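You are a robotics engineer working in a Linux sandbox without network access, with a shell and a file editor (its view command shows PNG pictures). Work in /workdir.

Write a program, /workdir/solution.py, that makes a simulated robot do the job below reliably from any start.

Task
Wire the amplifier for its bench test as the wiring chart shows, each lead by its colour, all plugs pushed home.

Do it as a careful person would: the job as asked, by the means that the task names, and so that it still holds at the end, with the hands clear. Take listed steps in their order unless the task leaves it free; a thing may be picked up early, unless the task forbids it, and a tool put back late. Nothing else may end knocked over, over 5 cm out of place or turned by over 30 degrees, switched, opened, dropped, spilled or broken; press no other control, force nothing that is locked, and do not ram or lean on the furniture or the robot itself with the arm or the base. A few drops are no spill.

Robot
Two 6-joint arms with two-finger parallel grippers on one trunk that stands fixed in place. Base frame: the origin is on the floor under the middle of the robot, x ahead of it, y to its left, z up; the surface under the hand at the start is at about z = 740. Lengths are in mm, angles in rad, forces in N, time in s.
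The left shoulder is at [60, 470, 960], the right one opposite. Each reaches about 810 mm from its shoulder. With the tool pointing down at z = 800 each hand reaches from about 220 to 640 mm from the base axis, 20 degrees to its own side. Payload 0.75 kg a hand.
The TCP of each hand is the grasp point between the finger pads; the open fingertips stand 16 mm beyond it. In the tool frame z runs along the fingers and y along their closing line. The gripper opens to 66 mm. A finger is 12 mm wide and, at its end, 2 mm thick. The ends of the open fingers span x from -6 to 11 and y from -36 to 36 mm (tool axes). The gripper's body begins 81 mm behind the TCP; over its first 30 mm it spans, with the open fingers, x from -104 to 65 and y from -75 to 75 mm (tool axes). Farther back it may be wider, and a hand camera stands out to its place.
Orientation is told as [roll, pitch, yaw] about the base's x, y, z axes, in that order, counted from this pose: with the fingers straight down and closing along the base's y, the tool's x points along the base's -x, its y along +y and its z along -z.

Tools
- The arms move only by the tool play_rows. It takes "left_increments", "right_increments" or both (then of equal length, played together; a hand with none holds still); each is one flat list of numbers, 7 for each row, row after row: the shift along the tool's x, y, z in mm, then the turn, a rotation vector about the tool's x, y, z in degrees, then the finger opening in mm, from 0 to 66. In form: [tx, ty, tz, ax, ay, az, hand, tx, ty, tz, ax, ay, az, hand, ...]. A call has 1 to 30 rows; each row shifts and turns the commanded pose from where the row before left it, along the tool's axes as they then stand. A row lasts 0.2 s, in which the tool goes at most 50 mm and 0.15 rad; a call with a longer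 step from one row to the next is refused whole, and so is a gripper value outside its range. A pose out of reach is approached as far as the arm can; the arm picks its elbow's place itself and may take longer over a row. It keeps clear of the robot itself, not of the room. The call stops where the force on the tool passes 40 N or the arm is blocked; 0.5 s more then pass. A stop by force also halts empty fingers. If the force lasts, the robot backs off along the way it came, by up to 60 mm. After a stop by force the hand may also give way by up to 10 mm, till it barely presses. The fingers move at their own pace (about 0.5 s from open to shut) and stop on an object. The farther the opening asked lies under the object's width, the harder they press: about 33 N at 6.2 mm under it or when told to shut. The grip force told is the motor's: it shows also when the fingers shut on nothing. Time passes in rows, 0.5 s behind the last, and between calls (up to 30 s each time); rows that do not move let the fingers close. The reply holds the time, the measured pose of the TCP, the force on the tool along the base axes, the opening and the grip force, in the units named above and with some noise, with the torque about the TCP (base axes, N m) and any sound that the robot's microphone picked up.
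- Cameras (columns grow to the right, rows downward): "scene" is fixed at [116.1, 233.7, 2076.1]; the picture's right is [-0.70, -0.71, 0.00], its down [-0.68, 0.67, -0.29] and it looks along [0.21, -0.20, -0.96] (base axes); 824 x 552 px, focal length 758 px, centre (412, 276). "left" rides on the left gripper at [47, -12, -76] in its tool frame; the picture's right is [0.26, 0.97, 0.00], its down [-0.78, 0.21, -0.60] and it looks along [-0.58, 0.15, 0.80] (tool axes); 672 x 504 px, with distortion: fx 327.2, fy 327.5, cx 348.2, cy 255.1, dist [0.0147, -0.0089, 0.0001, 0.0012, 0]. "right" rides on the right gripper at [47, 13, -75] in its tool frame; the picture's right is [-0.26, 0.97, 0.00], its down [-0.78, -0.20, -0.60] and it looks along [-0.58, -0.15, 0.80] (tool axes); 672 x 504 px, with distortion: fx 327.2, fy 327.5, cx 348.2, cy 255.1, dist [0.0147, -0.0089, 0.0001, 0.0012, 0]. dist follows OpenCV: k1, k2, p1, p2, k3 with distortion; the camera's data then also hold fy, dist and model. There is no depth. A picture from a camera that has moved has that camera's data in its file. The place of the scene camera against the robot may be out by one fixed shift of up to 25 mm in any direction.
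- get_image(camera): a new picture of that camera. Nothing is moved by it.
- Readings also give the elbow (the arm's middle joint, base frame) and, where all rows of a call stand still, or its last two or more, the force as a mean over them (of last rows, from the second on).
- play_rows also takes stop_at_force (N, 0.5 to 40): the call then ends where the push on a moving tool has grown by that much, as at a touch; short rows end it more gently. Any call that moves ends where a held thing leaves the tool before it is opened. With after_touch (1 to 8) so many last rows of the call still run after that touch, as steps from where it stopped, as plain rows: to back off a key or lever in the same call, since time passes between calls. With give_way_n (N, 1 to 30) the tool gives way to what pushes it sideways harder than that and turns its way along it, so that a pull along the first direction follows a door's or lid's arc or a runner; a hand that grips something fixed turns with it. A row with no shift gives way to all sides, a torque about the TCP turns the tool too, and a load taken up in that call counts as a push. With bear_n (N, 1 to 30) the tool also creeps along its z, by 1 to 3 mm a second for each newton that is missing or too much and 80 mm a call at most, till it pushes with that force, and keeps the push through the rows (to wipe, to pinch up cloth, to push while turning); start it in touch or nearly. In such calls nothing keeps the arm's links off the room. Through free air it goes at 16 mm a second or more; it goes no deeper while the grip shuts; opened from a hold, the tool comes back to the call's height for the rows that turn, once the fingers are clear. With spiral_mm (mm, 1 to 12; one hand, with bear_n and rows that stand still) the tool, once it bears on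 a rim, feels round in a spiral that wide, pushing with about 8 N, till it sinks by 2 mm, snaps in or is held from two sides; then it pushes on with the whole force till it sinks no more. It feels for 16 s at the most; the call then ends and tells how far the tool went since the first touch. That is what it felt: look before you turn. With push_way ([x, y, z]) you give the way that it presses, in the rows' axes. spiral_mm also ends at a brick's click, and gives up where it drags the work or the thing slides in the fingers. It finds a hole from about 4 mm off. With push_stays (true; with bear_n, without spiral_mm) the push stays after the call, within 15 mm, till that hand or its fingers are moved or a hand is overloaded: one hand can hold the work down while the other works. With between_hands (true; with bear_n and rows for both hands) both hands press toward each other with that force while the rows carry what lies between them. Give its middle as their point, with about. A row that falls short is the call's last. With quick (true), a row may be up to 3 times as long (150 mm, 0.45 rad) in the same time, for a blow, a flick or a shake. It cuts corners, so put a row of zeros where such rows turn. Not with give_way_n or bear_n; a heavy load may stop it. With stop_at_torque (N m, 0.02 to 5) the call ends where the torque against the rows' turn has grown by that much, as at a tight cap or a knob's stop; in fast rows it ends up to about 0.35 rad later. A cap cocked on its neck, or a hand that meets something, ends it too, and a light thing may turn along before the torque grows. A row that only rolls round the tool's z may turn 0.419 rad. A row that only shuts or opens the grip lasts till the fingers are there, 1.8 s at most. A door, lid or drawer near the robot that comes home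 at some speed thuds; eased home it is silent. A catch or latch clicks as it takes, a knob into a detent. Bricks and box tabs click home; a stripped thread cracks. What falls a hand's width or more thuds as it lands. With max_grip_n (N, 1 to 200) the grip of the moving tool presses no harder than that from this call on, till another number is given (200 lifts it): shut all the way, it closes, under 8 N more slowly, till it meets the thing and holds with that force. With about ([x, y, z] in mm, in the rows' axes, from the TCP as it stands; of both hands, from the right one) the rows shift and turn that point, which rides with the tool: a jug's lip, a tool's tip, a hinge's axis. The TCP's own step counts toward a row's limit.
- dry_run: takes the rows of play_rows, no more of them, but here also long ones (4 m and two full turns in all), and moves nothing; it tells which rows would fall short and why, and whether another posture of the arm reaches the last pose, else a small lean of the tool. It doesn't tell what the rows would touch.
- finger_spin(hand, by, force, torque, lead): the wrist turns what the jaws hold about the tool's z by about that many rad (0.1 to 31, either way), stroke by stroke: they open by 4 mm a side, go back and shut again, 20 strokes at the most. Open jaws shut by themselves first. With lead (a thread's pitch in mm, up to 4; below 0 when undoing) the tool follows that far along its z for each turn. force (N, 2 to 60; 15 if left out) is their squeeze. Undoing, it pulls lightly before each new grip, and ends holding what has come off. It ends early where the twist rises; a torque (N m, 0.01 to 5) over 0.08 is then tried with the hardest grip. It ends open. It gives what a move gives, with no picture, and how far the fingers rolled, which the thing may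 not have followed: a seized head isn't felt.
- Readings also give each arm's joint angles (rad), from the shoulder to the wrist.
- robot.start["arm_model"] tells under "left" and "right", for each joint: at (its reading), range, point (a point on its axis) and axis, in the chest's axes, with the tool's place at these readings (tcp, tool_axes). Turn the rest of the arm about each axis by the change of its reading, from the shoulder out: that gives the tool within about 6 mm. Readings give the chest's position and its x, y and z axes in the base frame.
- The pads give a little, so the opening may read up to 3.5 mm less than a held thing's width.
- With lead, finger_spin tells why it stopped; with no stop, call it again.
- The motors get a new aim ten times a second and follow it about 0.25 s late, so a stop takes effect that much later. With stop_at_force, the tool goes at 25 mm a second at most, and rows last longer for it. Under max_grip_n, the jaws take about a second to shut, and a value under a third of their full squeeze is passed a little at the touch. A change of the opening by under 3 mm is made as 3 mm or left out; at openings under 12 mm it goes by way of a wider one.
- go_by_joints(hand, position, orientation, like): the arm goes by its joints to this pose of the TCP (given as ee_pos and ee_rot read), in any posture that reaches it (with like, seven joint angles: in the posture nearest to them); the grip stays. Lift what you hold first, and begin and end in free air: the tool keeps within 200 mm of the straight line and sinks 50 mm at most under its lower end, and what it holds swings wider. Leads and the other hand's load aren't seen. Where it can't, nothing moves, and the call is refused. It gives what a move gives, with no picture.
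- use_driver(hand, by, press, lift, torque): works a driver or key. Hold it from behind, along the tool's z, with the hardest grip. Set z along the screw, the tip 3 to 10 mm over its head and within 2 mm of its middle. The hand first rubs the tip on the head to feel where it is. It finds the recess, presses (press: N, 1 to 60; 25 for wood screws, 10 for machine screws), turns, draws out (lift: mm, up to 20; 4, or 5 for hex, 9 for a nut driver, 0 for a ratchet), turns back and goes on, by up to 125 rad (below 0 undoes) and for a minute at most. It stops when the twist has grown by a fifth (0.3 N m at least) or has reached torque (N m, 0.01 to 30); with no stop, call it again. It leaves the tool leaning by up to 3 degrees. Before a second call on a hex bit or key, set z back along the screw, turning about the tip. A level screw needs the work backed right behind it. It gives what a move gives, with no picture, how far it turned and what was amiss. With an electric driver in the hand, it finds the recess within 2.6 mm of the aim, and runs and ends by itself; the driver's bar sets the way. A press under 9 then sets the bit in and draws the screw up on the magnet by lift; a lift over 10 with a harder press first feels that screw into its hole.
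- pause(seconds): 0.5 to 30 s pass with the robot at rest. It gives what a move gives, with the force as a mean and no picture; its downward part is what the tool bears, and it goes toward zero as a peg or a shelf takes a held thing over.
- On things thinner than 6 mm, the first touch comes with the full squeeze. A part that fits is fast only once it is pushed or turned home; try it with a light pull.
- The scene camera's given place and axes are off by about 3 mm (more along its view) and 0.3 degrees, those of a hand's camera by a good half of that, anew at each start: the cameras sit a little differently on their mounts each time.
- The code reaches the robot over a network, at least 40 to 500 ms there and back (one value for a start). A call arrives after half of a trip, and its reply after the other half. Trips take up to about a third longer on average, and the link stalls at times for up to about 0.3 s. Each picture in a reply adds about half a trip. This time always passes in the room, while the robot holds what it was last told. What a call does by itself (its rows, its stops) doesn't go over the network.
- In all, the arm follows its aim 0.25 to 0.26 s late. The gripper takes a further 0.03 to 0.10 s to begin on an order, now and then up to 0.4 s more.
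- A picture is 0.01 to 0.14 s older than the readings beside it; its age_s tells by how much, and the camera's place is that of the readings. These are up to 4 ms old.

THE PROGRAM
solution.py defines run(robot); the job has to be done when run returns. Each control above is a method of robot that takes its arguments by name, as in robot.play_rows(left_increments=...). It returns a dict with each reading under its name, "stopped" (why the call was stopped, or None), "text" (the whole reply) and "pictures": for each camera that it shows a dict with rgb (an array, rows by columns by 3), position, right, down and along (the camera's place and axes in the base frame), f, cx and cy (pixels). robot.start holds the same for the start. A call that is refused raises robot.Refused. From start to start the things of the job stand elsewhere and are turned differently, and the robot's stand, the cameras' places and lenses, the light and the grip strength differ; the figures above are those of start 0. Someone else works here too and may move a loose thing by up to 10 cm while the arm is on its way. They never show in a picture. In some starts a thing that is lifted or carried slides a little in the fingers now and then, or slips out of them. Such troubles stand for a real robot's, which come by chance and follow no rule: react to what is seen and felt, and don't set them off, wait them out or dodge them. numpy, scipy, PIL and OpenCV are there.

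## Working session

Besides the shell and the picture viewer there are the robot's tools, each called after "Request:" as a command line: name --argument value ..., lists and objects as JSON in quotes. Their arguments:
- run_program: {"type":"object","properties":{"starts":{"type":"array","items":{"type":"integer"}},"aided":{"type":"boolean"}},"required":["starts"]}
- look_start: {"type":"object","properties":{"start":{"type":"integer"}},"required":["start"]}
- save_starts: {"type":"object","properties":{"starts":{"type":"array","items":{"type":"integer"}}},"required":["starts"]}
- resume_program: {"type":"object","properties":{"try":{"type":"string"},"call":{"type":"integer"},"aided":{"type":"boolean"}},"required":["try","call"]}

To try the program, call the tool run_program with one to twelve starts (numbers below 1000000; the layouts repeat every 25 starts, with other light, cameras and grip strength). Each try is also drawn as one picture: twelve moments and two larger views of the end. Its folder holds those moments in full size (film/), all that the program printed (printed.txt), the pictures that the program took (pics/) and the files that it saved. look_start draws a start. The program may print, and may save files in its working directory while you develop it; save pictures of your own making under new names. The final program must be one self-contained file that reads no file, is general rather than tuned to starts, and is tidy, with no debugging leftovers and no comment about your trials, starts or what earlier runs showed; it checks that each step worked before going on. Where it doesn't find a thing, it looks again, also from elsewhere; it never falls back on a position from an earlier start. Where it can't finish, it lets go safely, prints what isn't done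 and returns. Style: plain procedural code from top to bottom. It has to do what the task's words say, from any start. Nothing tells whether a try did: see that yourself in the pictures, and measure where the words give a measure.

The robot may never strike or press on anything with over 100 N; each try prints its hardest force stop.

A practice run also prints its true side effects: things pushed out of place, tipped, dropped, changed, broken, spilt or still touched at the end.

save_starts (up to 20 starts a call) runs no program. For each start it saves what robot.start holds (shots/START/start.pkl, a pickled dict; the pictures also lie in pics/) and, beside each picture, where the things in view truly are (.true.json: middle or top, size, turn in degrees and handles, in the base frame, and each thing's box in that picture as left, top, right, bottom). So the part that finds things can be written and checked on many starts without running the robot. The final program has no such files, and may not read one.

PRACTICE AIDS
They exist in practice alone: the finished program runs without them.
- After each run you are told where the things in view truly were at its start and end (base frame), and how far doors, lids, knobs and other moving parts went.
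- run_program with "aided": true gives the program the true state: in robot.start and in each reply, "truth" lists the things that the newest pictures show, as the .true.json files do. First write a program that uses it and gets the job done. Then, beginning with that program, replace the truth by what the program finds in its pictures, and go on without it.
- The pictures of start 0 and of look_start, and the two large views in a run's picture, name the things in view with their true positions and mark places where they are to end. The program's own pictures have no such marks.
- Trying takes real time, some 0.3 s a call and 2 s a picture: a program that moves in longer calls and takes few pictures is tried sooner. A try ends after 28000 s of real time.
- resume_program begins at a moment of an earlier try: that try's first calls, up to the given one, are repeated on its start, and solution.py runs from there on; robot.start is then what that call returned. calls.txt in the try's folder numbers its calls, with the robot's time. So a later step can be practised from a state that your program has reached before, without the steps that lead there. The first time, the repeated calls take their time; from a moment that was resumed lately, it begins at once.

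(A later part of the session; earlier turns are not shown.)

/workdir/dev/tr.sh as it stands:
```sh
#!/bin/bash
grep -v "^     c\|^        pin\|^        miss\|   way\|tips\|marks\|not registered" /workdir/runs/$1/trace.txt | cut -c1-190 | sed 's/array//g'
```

Request:
run_program --starts '[15,17,18,19,21,22,23,24,25,26,27,33]'

```text
start 15: the program ran to its end; ended at 693 s after 499 calls; force stops 0; side effects: none; picture: runs/015_start15/film.png
truly, at the start (base frame, mm): red lead middle [480.0, 2.0, 743.0]; red plug middle [539.0, -121.0, 746.0], turned 31.0 degrees; red plug middle [504.0, -135.0, 746.0], turned -168.0 degrees; blue lead middle [420.0, 185.0, 743.0]; blue plug middle [428.0, 47.0, 746.0], turned 166.0 degrees; blue plug middle [390.0, 50.0, 746.0], turned 5.0 degrees; yellow lead middle [304.0, 85.0, 743.0]; yellow plug middle [306.0, -53.0, 746.0], turned 3.0 degrees; yellow plug middle [268.0, -48.0, 746.0], turned 3.0 degrees; green lead middle [478.0, -451.0, 743.0]; green plug middle [524.0, -313.0, 747.0], turned -4.0 degrees; green plug middle [487.0, -305.0, 747.0], turned 163.0 degrees; black lead middle [335.0, -238.0, 743.0]; black plug middle [425.0, -135.0, 746.0], turned -23.0 degrees; black plug middle [393.0, -115.0, 746.0], turned 137.0 degrees
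truly, at the end (base frame, mm): red lead middle [500.0, 130.0, 754.0]; red plug middle [541.0, 20.0, 778.0], turned 89.0 degrees; red plug middle [541.0, 210.0, 778.0], turned -95.0 degrees; blue lead middle [438.0, 37.0, 759.0]; blue plug middle [541.0, -84.0, 778.0], turned -86.0 degrees; blue plug middle [540.0, 160.0, 778.0], turned -127.0 degrees; yellow lead middle [438.0, -13.0, 759.0]; yellow plug middle [541.0, -136.0, 778.0], turned -171.0 degrees; yellow plug middle [540.0, 110.0, 778.0], turned 91.0 degrees; green lead middle [411.0, -263.0, 755.0]; green plug middle [548.0, -340.0, 778.0], turned -89.0 degrees; green plug middle [549.0, -188.0, 778.0], turned -165.0 degrees; black lead middle [416.0, -344.0, 757.0]; black plug middle [538.0, -445.0, 778.0], turned -95.0 degrees; black plug middle [538.0, -240.0, 778.0], turned -88.0 degrees; finger link middle [368.0, -685.0, 778.0], turned 90.0 degrees
All ten plugs are home.

start 17: the program ran to its end; ended at 765 s after 492 calls; force stops 0; side effects: none; picture: runs/015_start17/film.png
truly, at the start (base frame, mm): red lead middle [511.0, 18.0, 743.0]; red plug middle [538.0, -119.0, 746.0], turned 4.0 degrees; red plug middle [500.0, -116.0, 746.0], turned 165.0 degrees; blue lead middle [419.0, 21.0, 743.0]; blue plug middle [435.0, -116.0, 746.0], turned 169.0 degrees; blue plug middle [397.0, -115.0, 746.0], turned 8.0 degrees; yellow lead middle [314.0, 63.0, 743.0]; yellow plug middle [347.0, -72.0, 746.0], turned 16.0 degrees; yellow plug middle [309.0, -75.0, 746.0], turned 15.0 degrees; green lead middle [382.0, -327.0, 745.0]; green plug middle [479.0, -220.0, 747.0], turned -29.0 degrees; green plug middle [448.0, -198.0, 747.0], turned 138.0 degrees; black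 lead middle [458.0, -425.0, 743.0]; black plug middle [391.0, -306.0, 746.0], turned 48.0 degrees; black plug middle [361.0, -330.0, 746.0], turned -153.0 degrees
truly, at the end (base frame, mm): red lead middle [501.0, 134.0, 754.0]; red plug middle [540.0, 20.0, 778.0], turned 90.0 degrees; red plug middle [541.0, 210.0, 778.0], turned -145.0 degrees; blue lead middle [475.0, 72.0, 760.0]; blue plug middle [540.0, -85.0, 778.0], turned -88.0 degrees; blue plug middle [541.0, 159.0, 778.0], turned -92.0 degrees; yellow lead middle [439.0, -12.0, 759.0]; yellow plug middle [541.0, -136.0, 778.0], turned -160.0 degrees; yellow plug middle [541.0, 110.0, 778.0], turned 90.0 degrees; green lead middle [427.0, -274.0, 756.0]; green plug middle [548.0, -188.0, 778.0], turned -81.0 degrees; green plug middle [549.0, -340.0, 778.0], turned -88.0 degrees; black lead middle [431.0, -344.0, 758.0]; black plug middle [539.0, -240.0, 778.0], turned -87.0 degrees; black plug middle [538.0, -445.0, 778.0], turned -88.0 degrees; finger link middle [368.0, -685.0, 778.0], turned 90.0 degrees
the black plug isn't where it was
something is in the fingers' way at the black plug
All ten plugs are home.

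start 18: the program ran to its end; ended at 625 s after 418 calls; force stops 0; side effects: none; picture: runs/015_start18/film.png
truly, at the start (base frame, mm): red lead middle [381.0, 35.0, 743.0]; red plug middle [470.0, -69.0, 746.0], turned -156.0 degrees; red plug middle [439.0, -91.0, 746.0], turned -156.0 degrees; blue lead middle [368.0, 130.0, 743.0]; blue plug middle [401.0, -3.0, 747.0], turned -140.0 degrees; blue plug middle [363.0, -10.0, 746.0], turned 18.0 degrees; yellow lead middle [268.0, 209.0, 743.0]; yellow plug middle [313.0, 79.0, 746.0], turned 25.0 degrees; yellow plug middle [275.0, 71.0, 746.0], turned 26.0 degrees; green lead middle [407.0, -316.0, 745.0]; green plug middle [506.0, -208.0, 747.0], turned -29.0 degrees; green plug middle [474.0, -187.0, 747.0], turned -27.0 degrees; black lead middle [376.0, -327.0, 743.0]; black plug middle [335.0, -198.0, 746.0], turned 34.0 degrees; black plug middle [301.0, -214.0, 746.0], turned -165.0 degrees
truly, at the end (base frame, mm): red lead middle [444.0, 146.0, 757.0]; red plug middle [540.0, 70.0, 778.0], turned 91.0 degrees; red plug middle [541.0, 260.0, 778.0], turned -91.0 degrees; blue lead middle [440.0, 92.0, 759.0]; blue plug middle [541.0, -34.0, 778.0], turned 89.0 degrees; blue plug middle [541.0, 210.0, 778.0], turned -159.0 degrees; yellow lead middle [421.0, 37.0, 759.0]; yellow plug middle [541.0, 160.0, 778.0], turned -150.0 degrees; yellow plug middle [541.0, -87.0, 778.0], turned -88.0 degrees; green lead middle [437.0, -253.0, 758.0]; green plug middle [548.0, -138.0, 778.0], turned 80.0 degrees; green plug middle [549.0, -290.0, 778.0], turned -88.0 degrees; black lead middle [437.0, -298.0, 758.0]; black plug middle [538.0, -190.0, 777.0], turned -62.0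 degrees; black plug middle [539.0, -395.0, 778.0], turned -88.0 degrees; finger link middle [368.0, -635.0, 778.0], turned 90.0 degrees
All ten plugs are home.

start 19: the program ran to its end; ended at 711 s after 482 calls; force stops 0; side effects: none; picture: runs/015_start19/film.png
truly, at the start (base frame, mm): red lead middle [451.0, 183.0, 743.0]; red plug middle [523.0, 65.0, 746.0], turned 34.0 degrees; red plug middle [488.0, 50.0, 746.0], turned 30.0 degrees; blue lead middle [355.0, 24.0, 746.0]; blue plug middle [397.0, -106.0, 746.0], turned 178.0 degrees; blue plug middle [359.0, -111.0, 746.0], turned 18.0 degrees; yellow lead middle [374.0, 157.0, 743.0]; yellow plug middle [330.0, 27.0, 746.0], turned -19.0 degrees; yellow plug middle [295.0, 42.0, 746.0], turned -18.0 degrees; green lead middle [525.0, -311.0, 744.0]; green plug middle [509.0, -166.0, 747.0], turned 39.0 degrees; green plug middle [477.0, -187.0, 747.0], turned -153.0 degrees; black lead middle [406.0, -412.0, 743.0]; black plug middle [357.0, -285.0, 746.0], turned 39.0 degrees; black plug middle [324.0, -304.0, 746.0], turned -161.0 degrees; wiring chart middle [748.0, -176.0, 891.0], turned -89.0 degrees
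truly, at the end (base frame, mm): red lead middle [441.0, 106.0, 758.0]; red plug middle [541.0, 20.0, 778.0], turned 90.0 degrees; red plug middle [541.0, 210.0, 778.0], turned -172.0 degrees; blue lead middle [447.0, 38.0, 758.0]; blue plug middle [541.0, -84.0, 778.0], turned -93.0 degrees; blue plug middle [540.0, 160.0, 778.0], turned -93.0 degrees; yellow lead middle [436.0, 2.0, 758.0]; yellow plug middle [541.0, -136.0, 778.0], turned 174.0 degrees; yellow plug middle [541.0, 110.0, 778.0], turned 98.0 degrees; green lead middle [428.0, -281.0, 756.0]; green plug middle [549.0, -188.0, 778.0], turned 107.0 degrees; green plug middle [549.0, -340.0, 778.0], turned -88.0 degrees; black lead middle [416.0, -344.0, 756.0]; black plug middle [538.0, -445.0, 777.0], turned -83.0 degrees; black plug middle [539.0, -240.0, 777.0], turned -2.0 degrees; finger link middle [368.0, -685.0, 778.0], turned 90.0 degrees
All ten plugs are home.

start 21: the program ran to its end; ended at 608 s after 435 calls; force stops 0; side effects: none; picture: runs/015_start21/film.png
truly, at the start (base frame, mm): red lead middle [520.0, 179.0, 744.0]; red plug middle [525.0, 41.0, 746.0], turned -3.0 degrees; red plug middle [488.0, 50.0, 746.0], turned 156.0 degrees; blue lead middle [428.0, 218.0, 743.0]; blue plug middle [392.0, 84.0, 746.0], turned 147.0 degrees; blue plug middle [357.0, 99.0, 746.0], turned -14.0 degrees; yellow lead middle [310.0, 62.0, 743.0]; yellow plug middle [342.0, -75.0, 746.0], turned 8.0 degrees; yellow plug middle [304.0, -74.0, 746.0], turned 8.0 degrees; green lead middle [343.0, -220.0, 743.0]; green plug middle [437.0, -108.0, 747.0], turned -26.0 degrees; green plug middle [405.0, -88.0, 747.0], turned 141.0 degrees; black lead middle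 [471.0, -356.0, 743.0]; black plug middle [484.0, -220.0, 746.0], turned 12.0 degrees; black plug middle [446.0, -222.0, 746.0], turned 172.0 degrees
truly, at the end (base frame, mm): red lead middle [437.0, 169.0, 758.0]; red plug middle [541.0, 70.0, 778.0], turned 94.0 degrees; red plug middle [541.0, 260.0, 778.0], turned -93.0 degrees; blue lead middle [438.0, 88.0, 757.0]; blue plug middle [540.0, -33.0, 778.0], turned 89.0 degrees; blue plug middle [540.0, 210.0, 778.0], turned -107.0 degrees; yellow lead middle [439.0, 39.0, 758.0]; yellow plug middle [540.0, -86.0, 778.0], turned -96.0 degrees; yellow plug middle [541.0, 160.0, 778.0], turned 170.0 degrees; green lead middle [411.0, -216.0, 757.0]; green plug middle [549.0, -290.0, 778.0], turned -90.0 degrees; green plug middle [549.0, -138.0, 778.0], turned 124.0 degrees; black lead middle [432.0, -293.0, 756.0]; black plug middle [539.0, -190.0, 777.0], turned 50.0 degrees; black plug middle [539.0, -395.0, 777.0], turned -79.0 degrees; finger link middle [369.0, -635.0, 778.0], turned 90.0 degrees
All ten plugs are home.

start 22: the program ran to its end; ended at 726 s after 465 calls; force stops 0; side effects: none; picture: runs/015_start22/film.png
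truly, at the start (base frame, mm): red lead middle [442.0, 79.0, 743.0]; red plug middle [473.0, -56.0, 746.0], turned 18.0 degrees; red plug middle [435.0, -59.0, 747.0], turned -51.0 degrees; blue lead middle [438.0, -88.0, 743.0]; blue plug middle [475.0, -221.0, 746.0], turned 171.0 degrees; blue plug middle [437.0, -226.0, 746.0], turned 17.0 degrees; yellow lead middle [252.0, -18.0, 743.0]; yellow plug middle [293.0, -150.0, 746.0], turned 19.0 degrees; yellow plug middle [256.0, -156.0, 746.0], turned 20.0 degrees; green lead middle [496.0, -463.0, 743.0]; green plug middle [471.0, -319.0, 747.0], turned 24.0 degrees; green plug middle [435.0, -330.0, 747.0], turned -169.0 degrees; black lead middle [407.0, -374.0, 743.0]; black plug middle [374.0, -242.0, 746.0], turned 32.0 degrees; black plug middle [339.0, -256.0, 746.0], turned -168.0 degrees
truly, at the end (base frame, mm): red lead middle [422.0, 79.0, 754.0]; red plug middle [541.0, 160.0, 778.0], turned 95.0 degrees; red plug middle [541.0, -30.0, 778.0], turned -91.0 degrees; blue lead middle [474.0, -11.0, 759.0]; blue plug middle [541.0, -135.0, 778.0], turned 92.0 degrees; blue plug middle [541.0, 110.0, 778.0], turned 88.0 degrees; yellow lead middle [421.0, -63.0, 758.0]; yellow plug middle [540.0, 60.0, 778.0], turned 90.0 degrees; yellow plug middle [541.0, -186.0, 778.0], turned -80.0 degrees; green lead middle [419.0, -344.0, 757.0]; green plug middle [548.0, -390.0, 778.0], turned 96.0 degrees; green plug middle [548.0, -238.0, 778.0], turned -6.0 degrees; black lead middle [415.0, -390.0, 757.0]; black plug middle [538.0, -495.0, 778.0], turned 94.0 degrees; black plug middle [538.0, -290.0, 777.0], turned -84.0 degrees; finger link middle [368.0, -735.0, 778.0], turned 90.0 degrees
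something is in the fingers' way at the yellow plug
All ten plugs are home.

start 23: the program ran to its end; ended at 958 s after 670 calls; force stops 7, the hardest at 61 N; side effects: none; picture: runs/015_start23/film.png
truly, at the start (base frame, mm): red lead middle [474.0, 102.0, 743.0]; red plug middle [480.0, -36.0, 746.0], turned 5.0 degrees; red plug middle [442.0, -32.0, 746.0], turned 165.0 degrees; blue lead middle [337.0, 114.0, 743.0]; blue plug middle [379.0, -17.0, 746.0], turned -180.0 degrees; blue plug middle [342.0, -24.0, 746.0], turned 20.0 degrees; yellow lead middle [440.0, 21.0, 743.0]; yellow plug middle [421.0, -115.0, 746.0], turned -8.0 degrees; yellow plug middle [385.0, -103.0, 746.0], turned -8.0 degrees; green lead middle [417.0, -379.0, 744.0]; green plug middle [497.0, -254.0, 747.0], turned 150.0 degrees; green plug middle [460.0, -244.0, 747.0], turned 155.0 degrees; black lead middle [346.0, -313.0, 744.0]; black plug middle [326.0, -180.0, 746.0], turned 22.0 degrees; black plug middle [289.0, -188.0, 746.0], turned 25.0 degrees; wiring chart middle [758.0, -71.0, 891.0], turned -95.0 degrees
truly, at the end (base frame, mm): red lead middle [421.0, 35.0, 757.0]; red plug middle [541.0, 160.0, 778.0], turned 112.0 degrees; red plug middle [540.0, -30.0, 778.0], turned -90.0 degrees; blue lead middle [438.0, -13.0, 765.0]; blue plug middle [541.0, -134.0, 778.0], turned -110.0 degrees; blue plug middle [540.0, 110.0, 778.0], turned 109.0 degrees; yellow lead middle [446.0, -58.0, 759.0]; yellow plug middle [541.0, -186.0, 778.0], turned -94.0 degrees; yellow plug middle [541.0, 60.0, 778.0], turned 94.0 degrees; green lead middle [423.0, -318.0, 755.0]; green plug middle [549.0, -238.0, 778.0], turned -89.0 degrees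; green plug middle [549.0, -390.0, 778.0], turned -88.0 degrees; black lead middle [416.0, -399.0, 754.0]; black plug middle [539.0, -495.0, 778.0], turned 89.0 degrees; black plug middle [539.0, -290.0, 777.0], turned -79.0 degrees; finger link middle [369.0, -735.0, 778.0], turned 90.0 degrees
stopped in row 2 (left hand): the force on the tool passed its limit at 40 N (the readings are from after the stop); the commanded pose is now the measured one
stopped in row 6 (right hand): the force on the tool passed its limit at 46 N (the readings are from after the stop); the commanded pose is now the measured one
stopped in row 3 (right hand): the force on the tool passed its limit at 55 N (the readings are from after the stop); the commanded pose is now the measured one
stopped in row 3 (right hand): the force on the tool passed its limit at 58 N (the readings are from after the stop); the commanded pose is now the measured one
stopped in row 3 (right hand): the force on the tool passed its limit at 52 N (the readings are from after the stop); the commanded pose is now the measured one
stopped in row 3 (right hand): the force on the tool passed its limit at 61 N (the readings are from after the stop); the commanded pose is now the measured one
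stopped in row 3 (right hand): the force on the tool passed its limit at 42 N (the readings are from after the stop); the commanded pose is now the measured one
the red plug doesn't go home in CH1
All ten plugs are home.

start 24: the program ran to its end; ended at 609 s after 429 calls; force stops 0; side effects: none; picture: runs/015_start24/film.png
truly, at the start (base frame, mm): red lead middle [451.0, 165.0, 744.0]; red plug middle [506.0, 36.0, 746.0], turned -175.0 degrees; red plug middle [462.0, 29.0, 746.0], turned -167.0 degrees; blue lead middle [471.0, 156.0, 743.0]; blue plug middle [415.0, 30.0, 747.0], turned -126.0 degrees; blue plug middle [384.0, 51.0, 746.0], turned -16.0 degrees; yellow lead middle [254.0, 54.0, 743.0]; yellow plug middle [310.0, -72.0, 746.0], turned 26.0 degrees; yellow plug middle [273.0, -83.0, 746.0], turned -174.0 degrees; green lead middle [475.0, -247.0, 743.0]; green plug middle [479.0, -101.0, 747.0], turned 12.0 degrees; green plug middle [441.0, -105.0, 747.0], turned 180.0 degrees; black lead middle [335.0, -278.0, 743.0]; black plug middle [395.0, -156.0, 746.0], turned -8.0 degrees; black plug middle [359.0, -144.0, 746.0], turned 151.0 degrees
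truly, at the end (base frame, mm): red lead middle [436.0, 169.0, 756.0]; red plug middle [541.0, 70.0, 778.0], turned 91.0 degrees; red plug middle [541.0, 260.0, 778.0], turned -93.0 degrees; blue lead middle [421.0, 94.0, 756.0]; blue plug middle [541.0, 210.0, 778.0], turned -99.0 degrees; blue plug middle [541.0, -34.0, 778.0], turned -91.0 degrees; yellow lead middle [437.0, 36.0, 760.0]; yellow plug middle [540.0, -87.0, 778.0], turned -89.0 degrees; yellow plug middle [541.0, 160.0, 778.0], turned 100.0 degrees; green lead middle [460.0, -257.0, 767.0]; green plug middle [549.0, -138.0, 778.0], turned -90.0 degrees; green plug middle [549.0, -290.0, 778.0], turned -89.0 degrees; black lead middle [420.0, -304.0, 756.0]; black plug middle [538.0, -395.0, 777.0], turned -82.0 degrees; black plug middle [539.0, -190.0, 778.0], turned -65.0 degrees; finger link middle [368.0, -635.0, 778.0], turned 90.0 degrees
All ten plugs are home.

start 25: the program ran to its end; ended at 646 s after 500 calls; force stops 0; side effects: none; picture: runs/015_start25/film.png
truly, at the start (base frame, mm): red lead middle [524.0, 131.0, 744.0]; red plug middle [504.0, -6.0, 746.0], turned 135.0 degrees; red plug middle [473.0, 16.0, 746.0], turned 134.0 degrees; blue lead middle [435.0, 74.0, 743.0]; blue plug middle [399.0, -59.0, 746.0], turned 147.0 degrees; blue plug middle [364.0, -45.0, 746.0], turned -13.0 degrees; yellow lead middle [278.0, 161.0, 743.0]; yellow plug middle [308.0, 26.0, 746.0], turned 15.0 degrees; yellow plug middle [271.0, 23.0, 746.0], turned 15.0 degrees; green lead middle [479.0, -352.0, 743.0]; green plug middle [525.0, -213.0, 747.0], turned -4.0 degrees; green plug middle [488.0, -206.0, 747.0], turned 163.0 degrees; black lead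 middle [313.0, -322.0, 743.0]; black plug middle [388.0, -208.0, 746.0], turned -15.0 degrees; black plug middle [353.0, -192.0, 746.0], turned 144.0 degrees
truly, at the end (base frame, mm): red lead middle [498.0, 209.0, 755.0]; red plug middle [541.0, 70.0, 778.0], turned 88.0 degrees; red plug middle [541.0, 260.0, 778.0], turned -92.0 degrees; blue lead middle [498.0, 126.0, 755.0]; blue plug middle [541.0, -34.0, 778.0], turned 88.0 degrees; blue plug middle [541.0, 210.0, 778.0], turned -93.0 degrees; yellow lead middle [422.0, 37.0, 758.0]; yellow plug middle [541.0, 160.0, 778.0], turned 96.0 degrees; yellow plug middle [541.0, -87.0, 778.0], turned -88.0 degrees; green lead middle [411.0, -224.0, 756.0]; green plug middle [549.0, -290.0, 778.0], turned -91.0 degrees; green plug middle [549.0, -138.0, 778.0], turned 87.0 degrees; black lead middle [430.0, -295.0, 755.0]; black plug middle [538.0, -190.0, 777.0], turned -1.0 degrees; black plug middle [539.0, -395.0, 778.0], turned -87.0 degrees; finger link middle [368.0, -635.0, 778.0], turned 90.0 degrees
All ten plugs are home.

start 26: the program ran to its end; ended at 727 s after 488 calls; force stops 0; side effects: none; picture: runs/015_start26/film.png
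truly, at the start (base frame, mm): red lead middle [481.0, 22.0, 743.0]; red plug middle [519.0, -109.0, 746.0], turned -8.0 degrees; red plug middle [483.0, -97.0, 746.0], turned 153.0 degrees; blue lead middle [447.0, 132.0, 743.0]; blue plug middle [465.0, -5.0, 746.0], turned 82.0 degrees; blue plug middle [427.0, -4.0, 746.0], turned 9.0 degrees; yellow lead middle [253.0, 71.0, 742.0]; yellow plug middle [333.0, -42.0, 746.0], turned -161.0 degrees; yellow plug middle [299.0, -60.0, 746.0], turned -161.0 degrees; green lead middle [482.0, -362.0, 743.0]; green plug middle [494.0, -216.0, 747.0], turned 9.0 degrees; green plug middle [456.0, -218.0, 747.0], turned 176.0 degrees; black lead middle [281.0, -332.0, 743.0]; black plug middle [342.0, -210.0, 746.0], turned -9.0 degrees; black plug middle [306.0, -198.0, 746.0], turned 151.0 degrees
truly, at the end (base frame, mm): red lead middle [492.0, 152.0, 755.0]; red plug middle [540.0, 20.0, 778.0], turned 89.0 degrees; red plug middle [541.0, 210.0, 778.0], turned -93.0 degrees; blue lead middle [438.0, 38.0, 758.0]; blue plug middle [541.0, -84.0, 778.0], turned -97.0 degrees; blue plug middle [541.0, 160.0, 778.0], turned 123.0 degrees; yellow lead middle [421.0, -13.0, 759.0]; yellow plug middle [540.0, 110.0, 778.0], turned 90.0 degrees; yellow plug middle [541.0, -136.0, 778.0], turned -16.0 degrees; green lead middle [420.0, -267.0, 755.0]; green plug middle [548.0, -188.0, 778.0], turned -77.0 degrees; green plug middle [549.0, -340.0, 778.0], turned -90.0 degrees; black lead middle [415.0, -345.0, 756.0]; black plug middle [538.0, -446.0, 777.0], turned -70.0 degrees; black plug middle [538.0, -240.0, 777.0], turned -82.0 degrees; finger link middle [368.0, -685.0, 778.0], turned 90.0 degrees
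All ten plugs are home.

start 27: the program ran to its end; ended at 802 s after 500 calls; force stops 0; side effects: none; picture: runs/015_start27/film.png
truly, at the start (base frame, mm): red lead middle [463.0, 174.0, 743.0]; red plug middle [477.0, 37.0, 746.0], turned 8.0 degrees; red plug middle [439.0, 38.0, 746.0], turned 169.0 degrees; blue lead middle [410.0, 76.0, 743.0]; blue plug middle [408.0, -65.0, 746.0], turned 152.0 degrees; blue plug middle [372.0, -52.0, 746.0], turned -10.0 degrees; yellow lead middle [322.0, 63.0, 743.0]; yellow plug middle [304.0, -74.0, 746.0], turned -5.0 degrees; yellow plug middle [268.0, -64.0, 746.0], turned -5.0 degrees; green lead middle [456.0, -299.0, 743.0]; green plug middle [432.0, -153.0, 747.0], turned 30.0 degrees; green plug middle [397.0, -168.0, 747.0], turned -163.0 degrees; black lead middle [297.0, -281.0, 743.0]; black plug middle [292.0, -146.0, 746.0], turned 20.0 degrees; black plug middle [255.0, -152.0, 746.0], turned 180.0 degrees; wiring chart middle [707.0, -84.0, 891.0], turned -85.0 degrees
truly, at the end (base frame, mm): red lead middle [381.0, 177.0, 776.0]; red plug middle [491.0, 260.0, 778.0], turned -90.0 degrees; red plug middle [491.0, 70.0, 778.0], turned -91.0 degrees; blue lead middle [423.0, 118.0, 758.0]; blue plug middle [491.0, -33.0, 778.0], turned 89.0 degrees; blue plug middle [491.0, 210.0, 778.0], turned -90.0 degrees; yellow lead middle [394.0, 40.0, 765.0]; yellow plug middle [491.0, -86.0, 778.0], turned -90.0 degrees; yellow plug middle [490.0, 160.0, 778.0], turned -91.0 degrees; green lead middle [411.0, -266.0, 760.0]; green plug middle [498.0, -138.0, 778.0], turned -28.0 degrees; green plug middle [499.0, -290.0, 778.0], turned 98.0 degrees; black lead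 middle [365.0, -293.0, 757.0]; black plug middle [489.0, -395.0, 778.0], turned -94.0 degrees; black plug middle [488.0, -190.0, 777.0], turned -80.0 degrees; finger link middle [319.0, -635.0, 778.0], turned 90.0 degrees
All ten plugs are home.

start 33: the program ran to its end; ended at 653 s after 503 calls; force stops 0; side effects: none; picture: runs/015_start33/film.png
truly, at the start (base frame, mm): red lead middle [519.0, 102.0, 743.0]; red plug middle [546.0, -33.0, 746.0], turned 13.0 degrees; red plug middle [508.0, -35.0, 746.0], turned 174.0 degrees; blue lead middle [360.0, -30.0, 743.0]; blue plug middle [432.0, -148.0, 746.0], turned -166.0 degrees; blue plug middle [397.0, -163.0, 746.0], turned 33.0 degrees; yellow lead middle [296.0, 134.0, 743.0]; yellow plug middle [298.0, -4.0, 746.0], turned 3.0 degrees; yellow plug middle [261.0, 0.0, 746.0], turned 3.0 degrees; green lead middle [476.0, -390.0, 743.0]; green plug middle [527.0, -253.0, 747.0], turned -6.0 degrees; green plug middle [490.0, -245.0, 747.0], turned 161.0 degrees; black plug middle [317.0, -152.0, 746.0], turned 11.0 degrees; wiring chart middle [762.0, -100.0, 891.0], turned -89.0 degrees
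truly, at the end (base frame, mm): red lead middle [497.0, 163.0, 756.0]; red plug middle [541.0, 21.0, 778.0], turned 89.0 degrees; red plug middle [541.0, 210.0, 778.0], turned 103.0 degrees; blue lead middle [478.0, 73.0, 760.0]; blue plug middle [541.0, -84.0, 778.0], turned -88.0 degrees; blue plug middle [541.0, 160.0, 778.0], turned -144.0 degrees; yellow lead middle [421.0, -12.0, 758.0]; yellow plug middle [541.0, 110.0, 778.0], turned 90.0 degrees; yellow plug middle [541.0, -136.0, 778.0], turned -100.0 degrees; green lead middle [421.0, -266.0, 755.0]; green plug middle [549.0, -188.0, 778.0], turned -16.0 degrees; green plug middle [549.0, -340.0, 778.0], turned -89.0 degrees; black lead middle [415.0, -344.0, 757.0]; black plug middle [538.0, -445.0, 777.0], turned -86.0 degrees; black plug middle [539.0, -240.0, 778.0], turned -86.0 degrees; finger link middle [369.0, -685.0, 778.0], turned 90.0 degrees
All ten plugs are home.
```

```bash
cd /workdir; cp -r src bak/src015; n=$(grep -n "setback" runs/015_start23/trace.txt | head -1 | cut -d: -f1); sed -n $((n-45)),$((n+110))p runs/015_start23/trace.txt | grep -v "  miss\|tips" | cut -c1-200
```

```text
        pin [-14.8   0.3   0.6] [-0.1  0.2  0. ] None
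   PIC 48 close CH1
   held [-0.  0.  0. -0. -0.  0.] agree 0.91 first 0.91
   socket 0.978972 [ 0.   0.3 -1.5]
     c223 l t=380 [513.3 -20.9 786.5] q [-84 115  91   3  41 -97] lag [  2  -7 -15   2   6   1] F [-10.8, 10.7, 2.6] gap 11.9  
        pin [-9.9  0.3  0.4] [-0.2  0.2  0.2] None
     c224 l t=381 [516.4 -20.5 786.7] q [-83 115  89   3  42 -96] lag [  2  -5 -17   1   4   0] F [-11.0, 10.4, 2.7] gap 11.9  
        pin [-6.8  0.6  0.8] [-0.2  0.1  0.1] None
     c225 l t=382 [519.4 -21.2 786.1] q [-83 117  87   3  43 -96] lag [  3  -8 -11  -3   0   4] F [-10.6, 13.4, 2.5] gap 11.9  
        pin [-3.8  0.3 -0.1] [-0.   0.1 -0. ] None
     c226 l t=384 [521.3 -21.4 785.3] q [-83 117  86   2  43 -95] lag [  3  -9 -13  -2   3   4] F [-11.9, 12.5, 2.9] gap 11.9  
        pin [-1.8  0.5 -0.8] [ 0.2  0.1 -0. ] None
     c227 l t=385 [524.1 -20.9 786.7] q [-83 118  84   2  45 -95] lag [  9 -10  -9  -4  -7   4] F [-10.5, 9.1, 3.2] gap 11.9  
        pin [1.  0.2 0.6] [ 0.2  0.1 -0. ] 2.5
     c228 l t=386 [525.5 -21.3 786.7] q [-82 118  84   2  45 -94] lag [ 10  -6 -18   0   2   7] F [-16.1, 13.3, 2.7] gap 11.9  
        pin [ 2.4 -0.1  0.4] [ 0.4  0.1 -0.1] 2.5
     c229 l t=387 [527.  -21.5 786.6] q [-82 119  83   1  46 -94] lag [ 10  -8 -13   2  -5   5] F [-17.6, 14.6, 5.2] gap 11.9  
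        pin [ 3.9 -0.1  0.1] [0.2 0.  0.1] 2.5
     c230 l t=388 [527.2 -21.4 786.6] q [-82 119  82   1  46 -93] lag [ 11  -4 -22   1   2   4] F [-19.0, 15.7, 6.1] gap 11.9  
        pin [ 4.1 -0.1  0.1] [0.2 0.2 0.2] 2.5
     c231 l t=389 [530.  -20.9 786.7] q [-82 119  81   0  46 -92] lag [ 16 -10 -13  11  -4  -5] F [-14.8, 8.6, 3.9] gap 11.9  
        pin [6.8 0.1 0.4] [0.2 0.3 0.1] 5.8
     c232 l t=390 [530.5 -21.1 786.8] q [-82 119  81   0  46 -93] lag [ 20  -5 -24   2   0   9] F [-19.7, 13.5, 4.1] gap 11.9  
        pin [ 7.4 -0.   0.4] [0.1 0.3 0. ] 5.8
     c233 l t=391 [531.8 -21.2 786.7] q [-82 120  80   0  48 -92] lag [ 28 -10 -15   7 -13   6] F [-22.4, 14.4, 6.0] gap 11.9  
        pin [8.6 0.  0.2] [0.1 0.2 0.1] 9.1
     c234 l t=392 [532.2 -21.6 786.2] q [-81 120  79  -1  48 -91] lag [ 28  -9 -21  12 -19  -1] F [-28.5, 19.6, 7.4] gap 11.9  
        pin [ 9.  -0.2 -0.5] [0.3 0.3 0.2] 9.1
     c235 l t=394 [532.1 -21.9 786. ] q [-82 120  79   0  47 -93] lag [ 38 -13 -18  11 -23   9] F [-21.7, 9.9, 6.9] gap 11.9  
        pin [ 8.9 -0.1 -0.7] [0.2 0.4 0. ] 12.399999999999999
     c236 l t=395 [532.1 -22.1 786.1] q [-82 120  79   0  47 -92] lag [0 0 0 0 0 0] F [-5.8, 6.2, 3.4] gap 11.9  stopped in row 2 (left hand): the force on the tool passed its limit at 40 N (the readi
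!! setback stopped in row 2 (left hand): the force on the tool passed its limit at 40 N (the readings are from after the stop); the commanded pose is now the measured one
     c237 l t=397 [497.3 -26.1 802.5] q [ -87  108   99    9   36 -105] lag [ -4 -33   9  11  -8  -9] F [10.4, -12.5, -6.1] gap 11.9  
     c238 l t=398 [497.4 -26.3 802.8] q [ -87  108   99    9   36 -105] lag [  0 -27  -3   1  -2   0] F [6.3, -7.2, -0.4] gap 11.9  
   way 0 straight 15
     c239 l t=402 [438.6  53.1 806. ] q [-78  89 125 -31  64  70] lag [  0 -53   4   4  -2  -3] F [7.2, -8.5, -6.0] gap 11.9  
     c240 l t=403 [444.3  36.5 782.3] q [-80  97 119 -31  60  68] lag [ -2  -3 -16  -4  -2   2] F [-8.1, 7.8, 2.9] gap 11.9  
     c241 l t=404 [447.2  31.5 767.6] q [-80 102 116 -32  59  69] lag [ -2  -6 -15  -5   0   4] F [-8.4, 8.4, 3.0] gap 11.9  
     c242 l t=406 [447.4  29.3 762.7] q [-80 103 114 -32  59  69] lag [ -3  -4 -16  -4   6   1] F [-8.9, 10.3, 2.9] gap 11.9  
   off [-0.2  0.1 -0.4]
     c243 l t=408 [446.9  29.7 762.7] q [-80 103 114 -31  59  69] lag [ -2  -3 -17  -6   3   3] F [-2.8, 3.1, -0.9] gap 21.9  
     c244 l t=410 [437.5  51.  812.6] q [-78  87 126 -31  63  69] lag [  5 -49  -3   4   8  -1] F [8.3, -9.7, -4.5] gap 21.9  
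   way 0 straight 12
     c245 l t=413 [ 289.2  398.8 1005.8] q [-31 -32 205   0 121   6] lag [ 14 -27   0  -3   8  13] F [7.9, -3.8, 1.2] gap 21.9  
     c246 r t=414 [ 283.7 -402.7 1004.6] q [ 27 -35 208   2 123 -10] lag [  1 -17 -12  -3  -1   2] F [1.9, 0.9, -4.4] gap 21.9  
   way 0 straight 12
     c247 r t=417 [492.7 -26.4 870.6] q [ 90 107  68 -36 116  98] lag [  1 -16  -2  -4  -3   3] F [-10.2, -14.1, -1.1] gap 65.9  
   PIC 49 inspect CH1
   marks 11 good 11 median 0.46 rig [ 558.2 -157.5  777.6    0.4] [ 0.6  0.2 -0.1 -0.5 -1.3  1.6  0.1 -0.1  0.1 -0.4] [-2.2 -1.4 -1.4]
   in socket CH1 [ 0. -0.  0.] agree 0.00
   way 0 straight 12
     c248 r t=421 [ 290.9 -398.6 1004. ] q [ 28 -31 205   2 123  -9] lag [ -6 -20   2  -1   4  -6] F [6.7, 3.2, 2.2] gap 65.9  
   way 0 straight 12
     c249 l t=424 [484.4  22.7 871.9] q [-85  94  91  14  87 -31] lag [ -1 -13  -2   0  -6   5] F [-9.8, 12.8, 0.1] gap 65.9  
   PIC 50 inspect CH1
   marks 9 good 9 median 0.30 rig [ 557.8 -156.9  777.5    0.5] [ 0.5 -0.2  0.3 -0.3 -0.  -0.4 -0.2  0.1 -0.1 -0.3] [ 0.4 -1.5  3.3]
   in socket CH1 [0. 0. 0.] agree 0.00
   way 0 straight 12
     c250 l t=428 [ 288.4  400.8 1002. ] q [-30 -31 206   0 120   7] lag [ 10 -20  -3  -7   5  10] F [7.8, -3.9, 0.9] gap 65.9  
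   way 0 straight 11
     c251 r t=432 [482.8 -80.8 873.3] q [ 76  79 120  -9  75  17] lag [  3  -8 -13  -3   3   5] F [-6.6, -7.4, 0.4] gap 65.9  
   PIC 51 inspect CH1
   marks 10 good 10 median 0.45 rig [ 557.7 -156.9  777.6    0.5] [ 0.6  0.1 -0.1 -0.5 -1.3  1.6  0.1 -0.   0.1 -0.4] [-2.2 -1.4 -1.5]
   in socket CH1 [0. 0. 0.] agree 0.00
   way 0 straight 8
     c252 r t=435 [ 249.9 -239.5  982. ] q [ 95  -2 188 -12 123  98] lag [ -2 -22   5   5  -7  -3] F [5.3, 5.4, 0.9] gap 65.9  
   PIC 52 scan
   marks 11 good 11 median 0.25 rig [ 557.7 -156.9  777.6    0.5] [ 0.6  0.1 -0.1 -0.6 -1.3  1.6  0.1 -0.   0.1 -0.4] [-2.2 -1.4 -1.5]
   found red []
   way 0 straight 3
     c253 r t=437 [ 349.4 -241.1  980.8] q [ 76  14 173 -19 111  82] lag [ -4  -3 -12  -4  -8  -2] F [-6.2, -5.0, -2.1] gap 65.9  
   PIC 53 scan
   marks 6 good 6 median 0.18 rig [ 557.7 -156.9  777.6    0.5] [ 0.6  0.1 -0.1 -0.6 -1.3  1.6  0.1 -0.   0.1 -0.4] [-2.2 -1.4 -1.5]
   found red []
   way 0 straight 4
     c254 r t=440 [320.6 -99.6 959.7] q [102  47 136 -18 123 106] lag [  3  -3 -13  -3   4   6] F [-5.7, -9.0, -1.5] gap 65.9  
   PIC 54 scan
   marks 9 good 9 median 0.21 rig [ 557.7 -156.9  777.6    0.5] [ 0.6  0.1 -0.1 -0.6 -1.3  1.6  0.1 -0.   0.1 -0.4] [-2.2 -1.4 -1.5]
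   found red [array([449.9,  25.3, 744.5, -65.7])]
== direct red CH1 4.58 ('left', {'tilt': 25, 'along': 12, 'roll': 0, 'flip': 0, 'height': 1.0, 'opening': 23.7}, 'crowd 0.17')
== relay 4.88 ('left', {'tilt': 20, 'along': 8, 'roll': 0, 'flip': 0, 'height': 1.0, 'opening': 23.7}, array([300. , -60. , 744.5, -35.7]), 'crowd 0.00')
   way 0 straight 9
     c255 r t=445 [ 290.7 -400.   999.6] q [ 28 -30 206   2 122 -10] lag [ -3 -22   0   0   6   2] F [6.7, 3.1, 1.5] gap 65.9  
   way 0 straight 12
     c256 l t=448 [445.7  37.9 812.1] q [-81  94 111 -17  75  46] lag [ -4  -2 -17  -4   3   3] F [-9.3, 10.9, 1.6] gap 24.0  
   PIC 55 hover red
   hover [ 0.2 -1.4  2.  -4.9  1.   0. ]
   crowding 0.00 more 0.00
     c257 l t=450 [448.2  27.5 789.5] q [-82 102 103 -16  77  44] lag [ -5  -7 -12   6   3  -7] F [-9.3, 11.1, 2.3] gap 24.0  
     c258 l t=451 [449.2  22.1 775.8] q [-83 106 100 -15  76  43] lag [ -2  -9  -6  -2 -12   2] F [-9.3, 10.9, 3.7] gap 24.0  
   off [-0.9 -0.3  0.4]
   PIC 56 near red
   near [-0.3 -0.2  0.6  0.7  0.9  0.2] agree 1.00 [448.2  24.6 747.5] [-1.7  0.3]
     c259 l t=453 [448.4  20.8 769.6] q [-83 108  98 -13  77  41] lag [  0  -2 -19  -4   6   0] F [-8.8, 9.8, 2.9] gap 24.0  
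     c260 l t=454 [452.1  21.5 763.7] q [-83 110  97 -14  77  41] lag [  5  -1 -20  -6   5   3] F [-10.1, 9.9, 4.3] gap 24.0  
     c261 l t=455 [450.8  16.4 759.6] q [-84 112  95 -14  77  41] lag [ -2  -6 -11  -3   0   6] F [-8.4, 11.4, 2.7] gap 24.0  
   off [-1.  -1.   0.3]
     c262 l t=456 [450.3  16.1 759.7] q [-84 112  95 -14  77  41] lag [ -1  -6 -11   0   0   5] F [-4.6, 5.2, 1.5] gap 11.9  
     c263 l t=458 [445.5  35.7 799.7] q [-82 100 104 -13  82  42] lag [  3 -56  11   0  -4  -2] F [10.0, -11.6, -4.8] gap 11.9  
   way 0 straight 7
     c264 l t=460 [289.7 -54.9 806.6] q [-124   96  110   28   81  -76] lag [ -2 -14   2   3  -5  -5] F [-2.2, 11.7, 2.0] gap 11.9  
     c265 l t=462 [301.6 -57.9 776.2] q [-122  103  106   28   76  -76] lag [  1 -13  -6   5  -3  -3] F [-5.1, 11.6, 3.2] gap 11.9  
     c266 l t=463 [304.  -61.6 764.1] q [-122  107  104   29   75  -76] lag [  3 -11 -10   0  -2   3] F [-5.1, 12.6, 3.4] gap 11.9  
     c267 l t=464 [304.8 -64.3 761.4] q [-121  108  103   29   74  -76] lag [  5  -1 -20  -7   6   4] F [-5.8, 12.6, 6.6] gap 11.9  
   off [-0.8 -0.7 -2.9]
     c268 l t=466 [304.5 -64.6 761.4] q [-121  108  103   28   74  -75] lag [  4  -2 -16   1   3  -1] F [-1.3, 3.2, 0.2] gap 21.9  
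     c269 l t=468 [288.5 -52.3 802.5] q [-123   96  111   27   79  -75] lag [ -5 -57   9   1   1  -7] F [5.0, -12.4, -5.2] gap 21.9  
   way 0 straight 6
```

```bash
cd /workdir; dev/tr.sh 015_start23 | grep -n "setback\|HOME\|FAILED\|in socket\|inspect\|== " | cut -c1-160
```

```text
45:== order ['trigger OUT', 'TRIG', 'battery OUT', 'DC', 'tester A', 'CH1', 'tester REF', 'REF', 'tester B', 'CH3']
48:== direct green trigger OUT 1.08 ('right', {'tilt': 20, 'along': 20, 'roll': 0, 'flip': 0, 'height': 1.0, 'opening': 25.64}, 'crowd 0.18')
62:   HOME trigger OUT
65:== direct green TRIG 1.59 ('right', {'tilt': 35, 'along': 20, 'roll': 0, 'flip': 0, 'height': 1.0, 'opening': 25.64}, 'crowd 0.00')
79:   HOME TRIG
82:== direct black battery OUT 0.89 ('right', {'tilt': 20, 'along': 16, 'roll': 0, 'flip': 0, 'height': 1.0, 'opening': 23.54}, 'crowd 0.00')
96:   HOME battery OUT
99:== direct black DC 0.67 ('right', {'tilt': 20, 'along': 16, 'roll': 0, 'flip': 0, 'height': 1.0, 'opening': 23.54}, 'crowd 0.00')
113:   HOME DC
116:== direct red tester A 2.95 ('left', {'tilt': 25, 'along': 20, 'roll': 10, 'flip': 0, 'height': 1.0, 'opening': 20.7}, 'crowd 0.00')
130:   HOME tester A
133:== direct red CH1 2.22 ('left', {'tilt': 25, 'along': 20, 'roll': 0, 'flip': 0, 'height': 1.0, 'opening': 23.7}, 'crowd 0.00')
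148:   FAILED CH1
155:!! setback stopped in row 2 (left hand): the force on the tool passed its limit at 40 N (the readings are from after the stop); the commanded pose is now th
157:   PIC 49 inspect CH1
158:   in socket CH1 [ 0. -0.  0.] agree 0.00
159:   PIC 50 inspect CH1
160:   in socket CH1 [0. 0. 0.] agree 0.00
161:   PIC 51 inspect CH1
162:   in socket CH1 [0. 0. 0.] agree 0.00
169:== direct red CH1 4.58 ('left', {'tilt': 25, 'along': 12, 'roll': 0, 'flip': 0, 'height': 1.0, 'opening': 23.7}, 'crowd 0.17')
170:== relay 4.88 ('left', {'tilt': 20, 'along': 8, 'roll': 0, 'flip': 0, 'height': 1.0, 'opening': 23.7}, ([300. , -60. , 744.5, -35.7]), 'crowd 0.00')
181:== direct red CH1 1.74 ('right', {'tilt': 20, 'along': 20, 'roll': 0, 'flip': 0, 'height': 1.0, 'opening': 23.7}, 'crowd 0.00')
195:   HOME CH1
198:== direct yellow tester REF 1.71 ('left', {'tilt': 30, 'along': 20, 'roll': 0, 'flip': 0, 'height': 1.0, 'opening': 23.7}, 'crowd 0.00')
212:   HOME tester REF
215:== direct yellow REF 1.32 ('right', {'tilt': 20, 'along': 16, 'roll': 0, 'flip': 0, 'height': 1.0, 'opening': 23.7}, 'crowd 0.00')
229:   HOME REF
232:== direct blue tester B 2.10 ('left', {'tilt': 25, 'along': 24, 'roll': 0, 'flip': 0, 'height': 1.0, 'opening': 23.7}, 'crowd 0.08')
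246:   HOME tester B
249:== direct blue CH3 6.95 ('right', {'tilt': 15, 'along': 20, 'roll': 10, 'flip': 0, 'height': 1.0, 'opening': 20.7}, 'crowd 2.99')
250:== relay 5.02 ('right', {'tilt': -10, 'along': 25, 'roll': 12, 'flip': 0, 'height': 1.0, 'opening': 20.7}, ([360. , -90. , 744.8, -58.2]), 'crowd 1.94')
260:!! setback stopped in row 6 (right hand): the force on the tool passed its limit at 46 N (the readings are from after the stop); the commanded pose is now t
261:!! setback stopped in row 3 (right hand): the force on the tool passed its limit at 55 N (the readings are from after the stop); the commanded pose is now t
262:!! setback stopped in row 3 (right hand): the force on the tool passed its limit at 58 N (the readings are from after the stop); the commanded pose is now t
263:!! setback stopped in row 3 (right hand): the force on the tool passed its limit at 52 N (the readings are from after the stop); the commanded pose is now t
264:!! setback stopped in row 3 (right hand): the force on the tool passed its limit at 61 N (the readings are from after the stop); the commanded pose is now t
265:!! setback stopped in row 3 (right hand): the force on the tool passed its limit at 42 N (the readings are from after the stop); the commanded pose is now t
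266:   PIC 80 inspect tester A
267:   in socket tester B [-0.6 -0.3 -0.5] agree 0.94
268:   in socket tester A [0. 0. 0.] agree 0.00
269:   in socket tester REF [-0.4 -0.3 -0.5] agree 0.99
270:   PIC 81 inspect tester A
271:   in socket tester A [0. 0. 0.] agree 0.00
272:   PIC 82 inspect tester A
273:   in socket tester A [0. 0. 0.] agree 0.00
280:== direct red tester A 5.62 ('left', {'tilt': 25, 'along': 16, 'roll': 0, 'flip': 0, 'height': 1.0, 'opening': 23.7}, 'crowd 4.85')
281:== relay 6.49 ('left', {'tilt': 0, 'along': 16, 'roll': -12, 'flip': 0, 'height': 1.0, 'opening': 20.7}, ([420. ,  60. , 743.9,  15.7]), 'crowd 4.44')
292:== direct red tester A 0.86 ('left', {'tilt': 20, 'along': 16, 'roll': 0, 'flip': 0, 'height': 1.0, 'opening': 23.7}, 'crowd 0.00')
306:   HOME tester A
307:   PIC 93 inspect CH1
308:   in socket CH3 [0. 0. 0.] agree 0.00
309:   in socket CH1 [-3.2 -0.3 -0.4] agree 1.00
310:   PIC 94 inspect CH1
311:   in socket CH3 [0. 0. 0.] agree 0.00
312:   in socket CH1 [-3.1 -0.3 -0.3] agree 1.00
315:!! setback the red plug doesn't go home in CH1
316:   PIC 95 inspect CH1
317:   in socket CH3 [0. 0. 0.] agree 0.00
318:   in socket CH1 [ 0.  -0.5 -0.5] agree 1.00
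319:   PIC 96 inspect CH3
320:   in socket CH3 [0. 0. 0.] agree 0.00
321:   in socket REF [ 0.7 -0.4 -0.3] agree 1.00
322:   in socket TRIG [ 0.  -0.5  0.1] agree 0.97
323:   PIC 97 inspect CH3
324:   in socket CH3 [0. 0. 0.] agree 0.00
325:   PIC 98 inspect CH3
326:   in socket CH3 [ 0. -0.  0.] agree 0.00
329:== direct blue CH3 inf False
330:== relay 3.23 ('right', {'tilt': 10, 'along': 16, 'roll': 12, 'flip': 1, 'height': 1.0, 'opening': 20.7}, ([ 330. , -120. ,  741.8,  -86.5]), 'crowd 0.30')
334:== direct blue CH3 inf False
335:== relay 3.45 ('right', {'tilt': 10, 'along': 25, 'roll': 12, 'flip': 1, 'height': 1.0, 'opening': 20.7}, ([ 330. , -120. ,  744. ,  -86.3]), 'crowd 0.12')
347:== direct blue CH3 1.16 ('right', {'tilt': 20, 'along': 16, 'roll': 0, 'flip': 0, 'height': 1.0, 'opening': 23.7}, 'crowd 0.00')
361:   HOME CH3
362:   PIC 108 inspect DC
363:   in socket trigger OUT [ 0.3  0.4 -0.4] agree 0.98
364:   in socket DC [ 0.   0.8 -0.4] agree 1.00
365:   PIC 109 inspect battery OUT
366:   in socket battery OUT [ 0.3  0.2 -0. ] agree 0.91
367:   PIC 110 inspect tester A
368:   in socket tester B [-0.6 -0.3 -0.5] agree 0.91
369:   in socket tester A [ 0.3  0.1 -0.6] agree 1.00
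370:   in socket tester REF [-0.4 -0.2 -0.3] agree 0.95
371:   PIC 111 inspect CH1
372:   in socket CH3 [-0.2 -0.2  0.1] agree 1.00
373:   in socket CH1 [-0.2 -0.5 -0.5] agree 0.99
374:   PIC 112 inspect REF
375:   in socket DC [0.2 0.1 0. ] agree 1.00
376:   in socket REF [ 0.6 -0.2 -0.9] agree 0.99
377:   in socket TRIG [ 0.2 -0.2 -0.3] agree 1.00
378:   PIC 113 inspect trigger OUT
379:   in socket trigger OUT [ 0.2 -0.1 -1. ] agree 1.00
380:   in socket battery OUT [ 0.3  0.2 -0.1] agree 0.96
```

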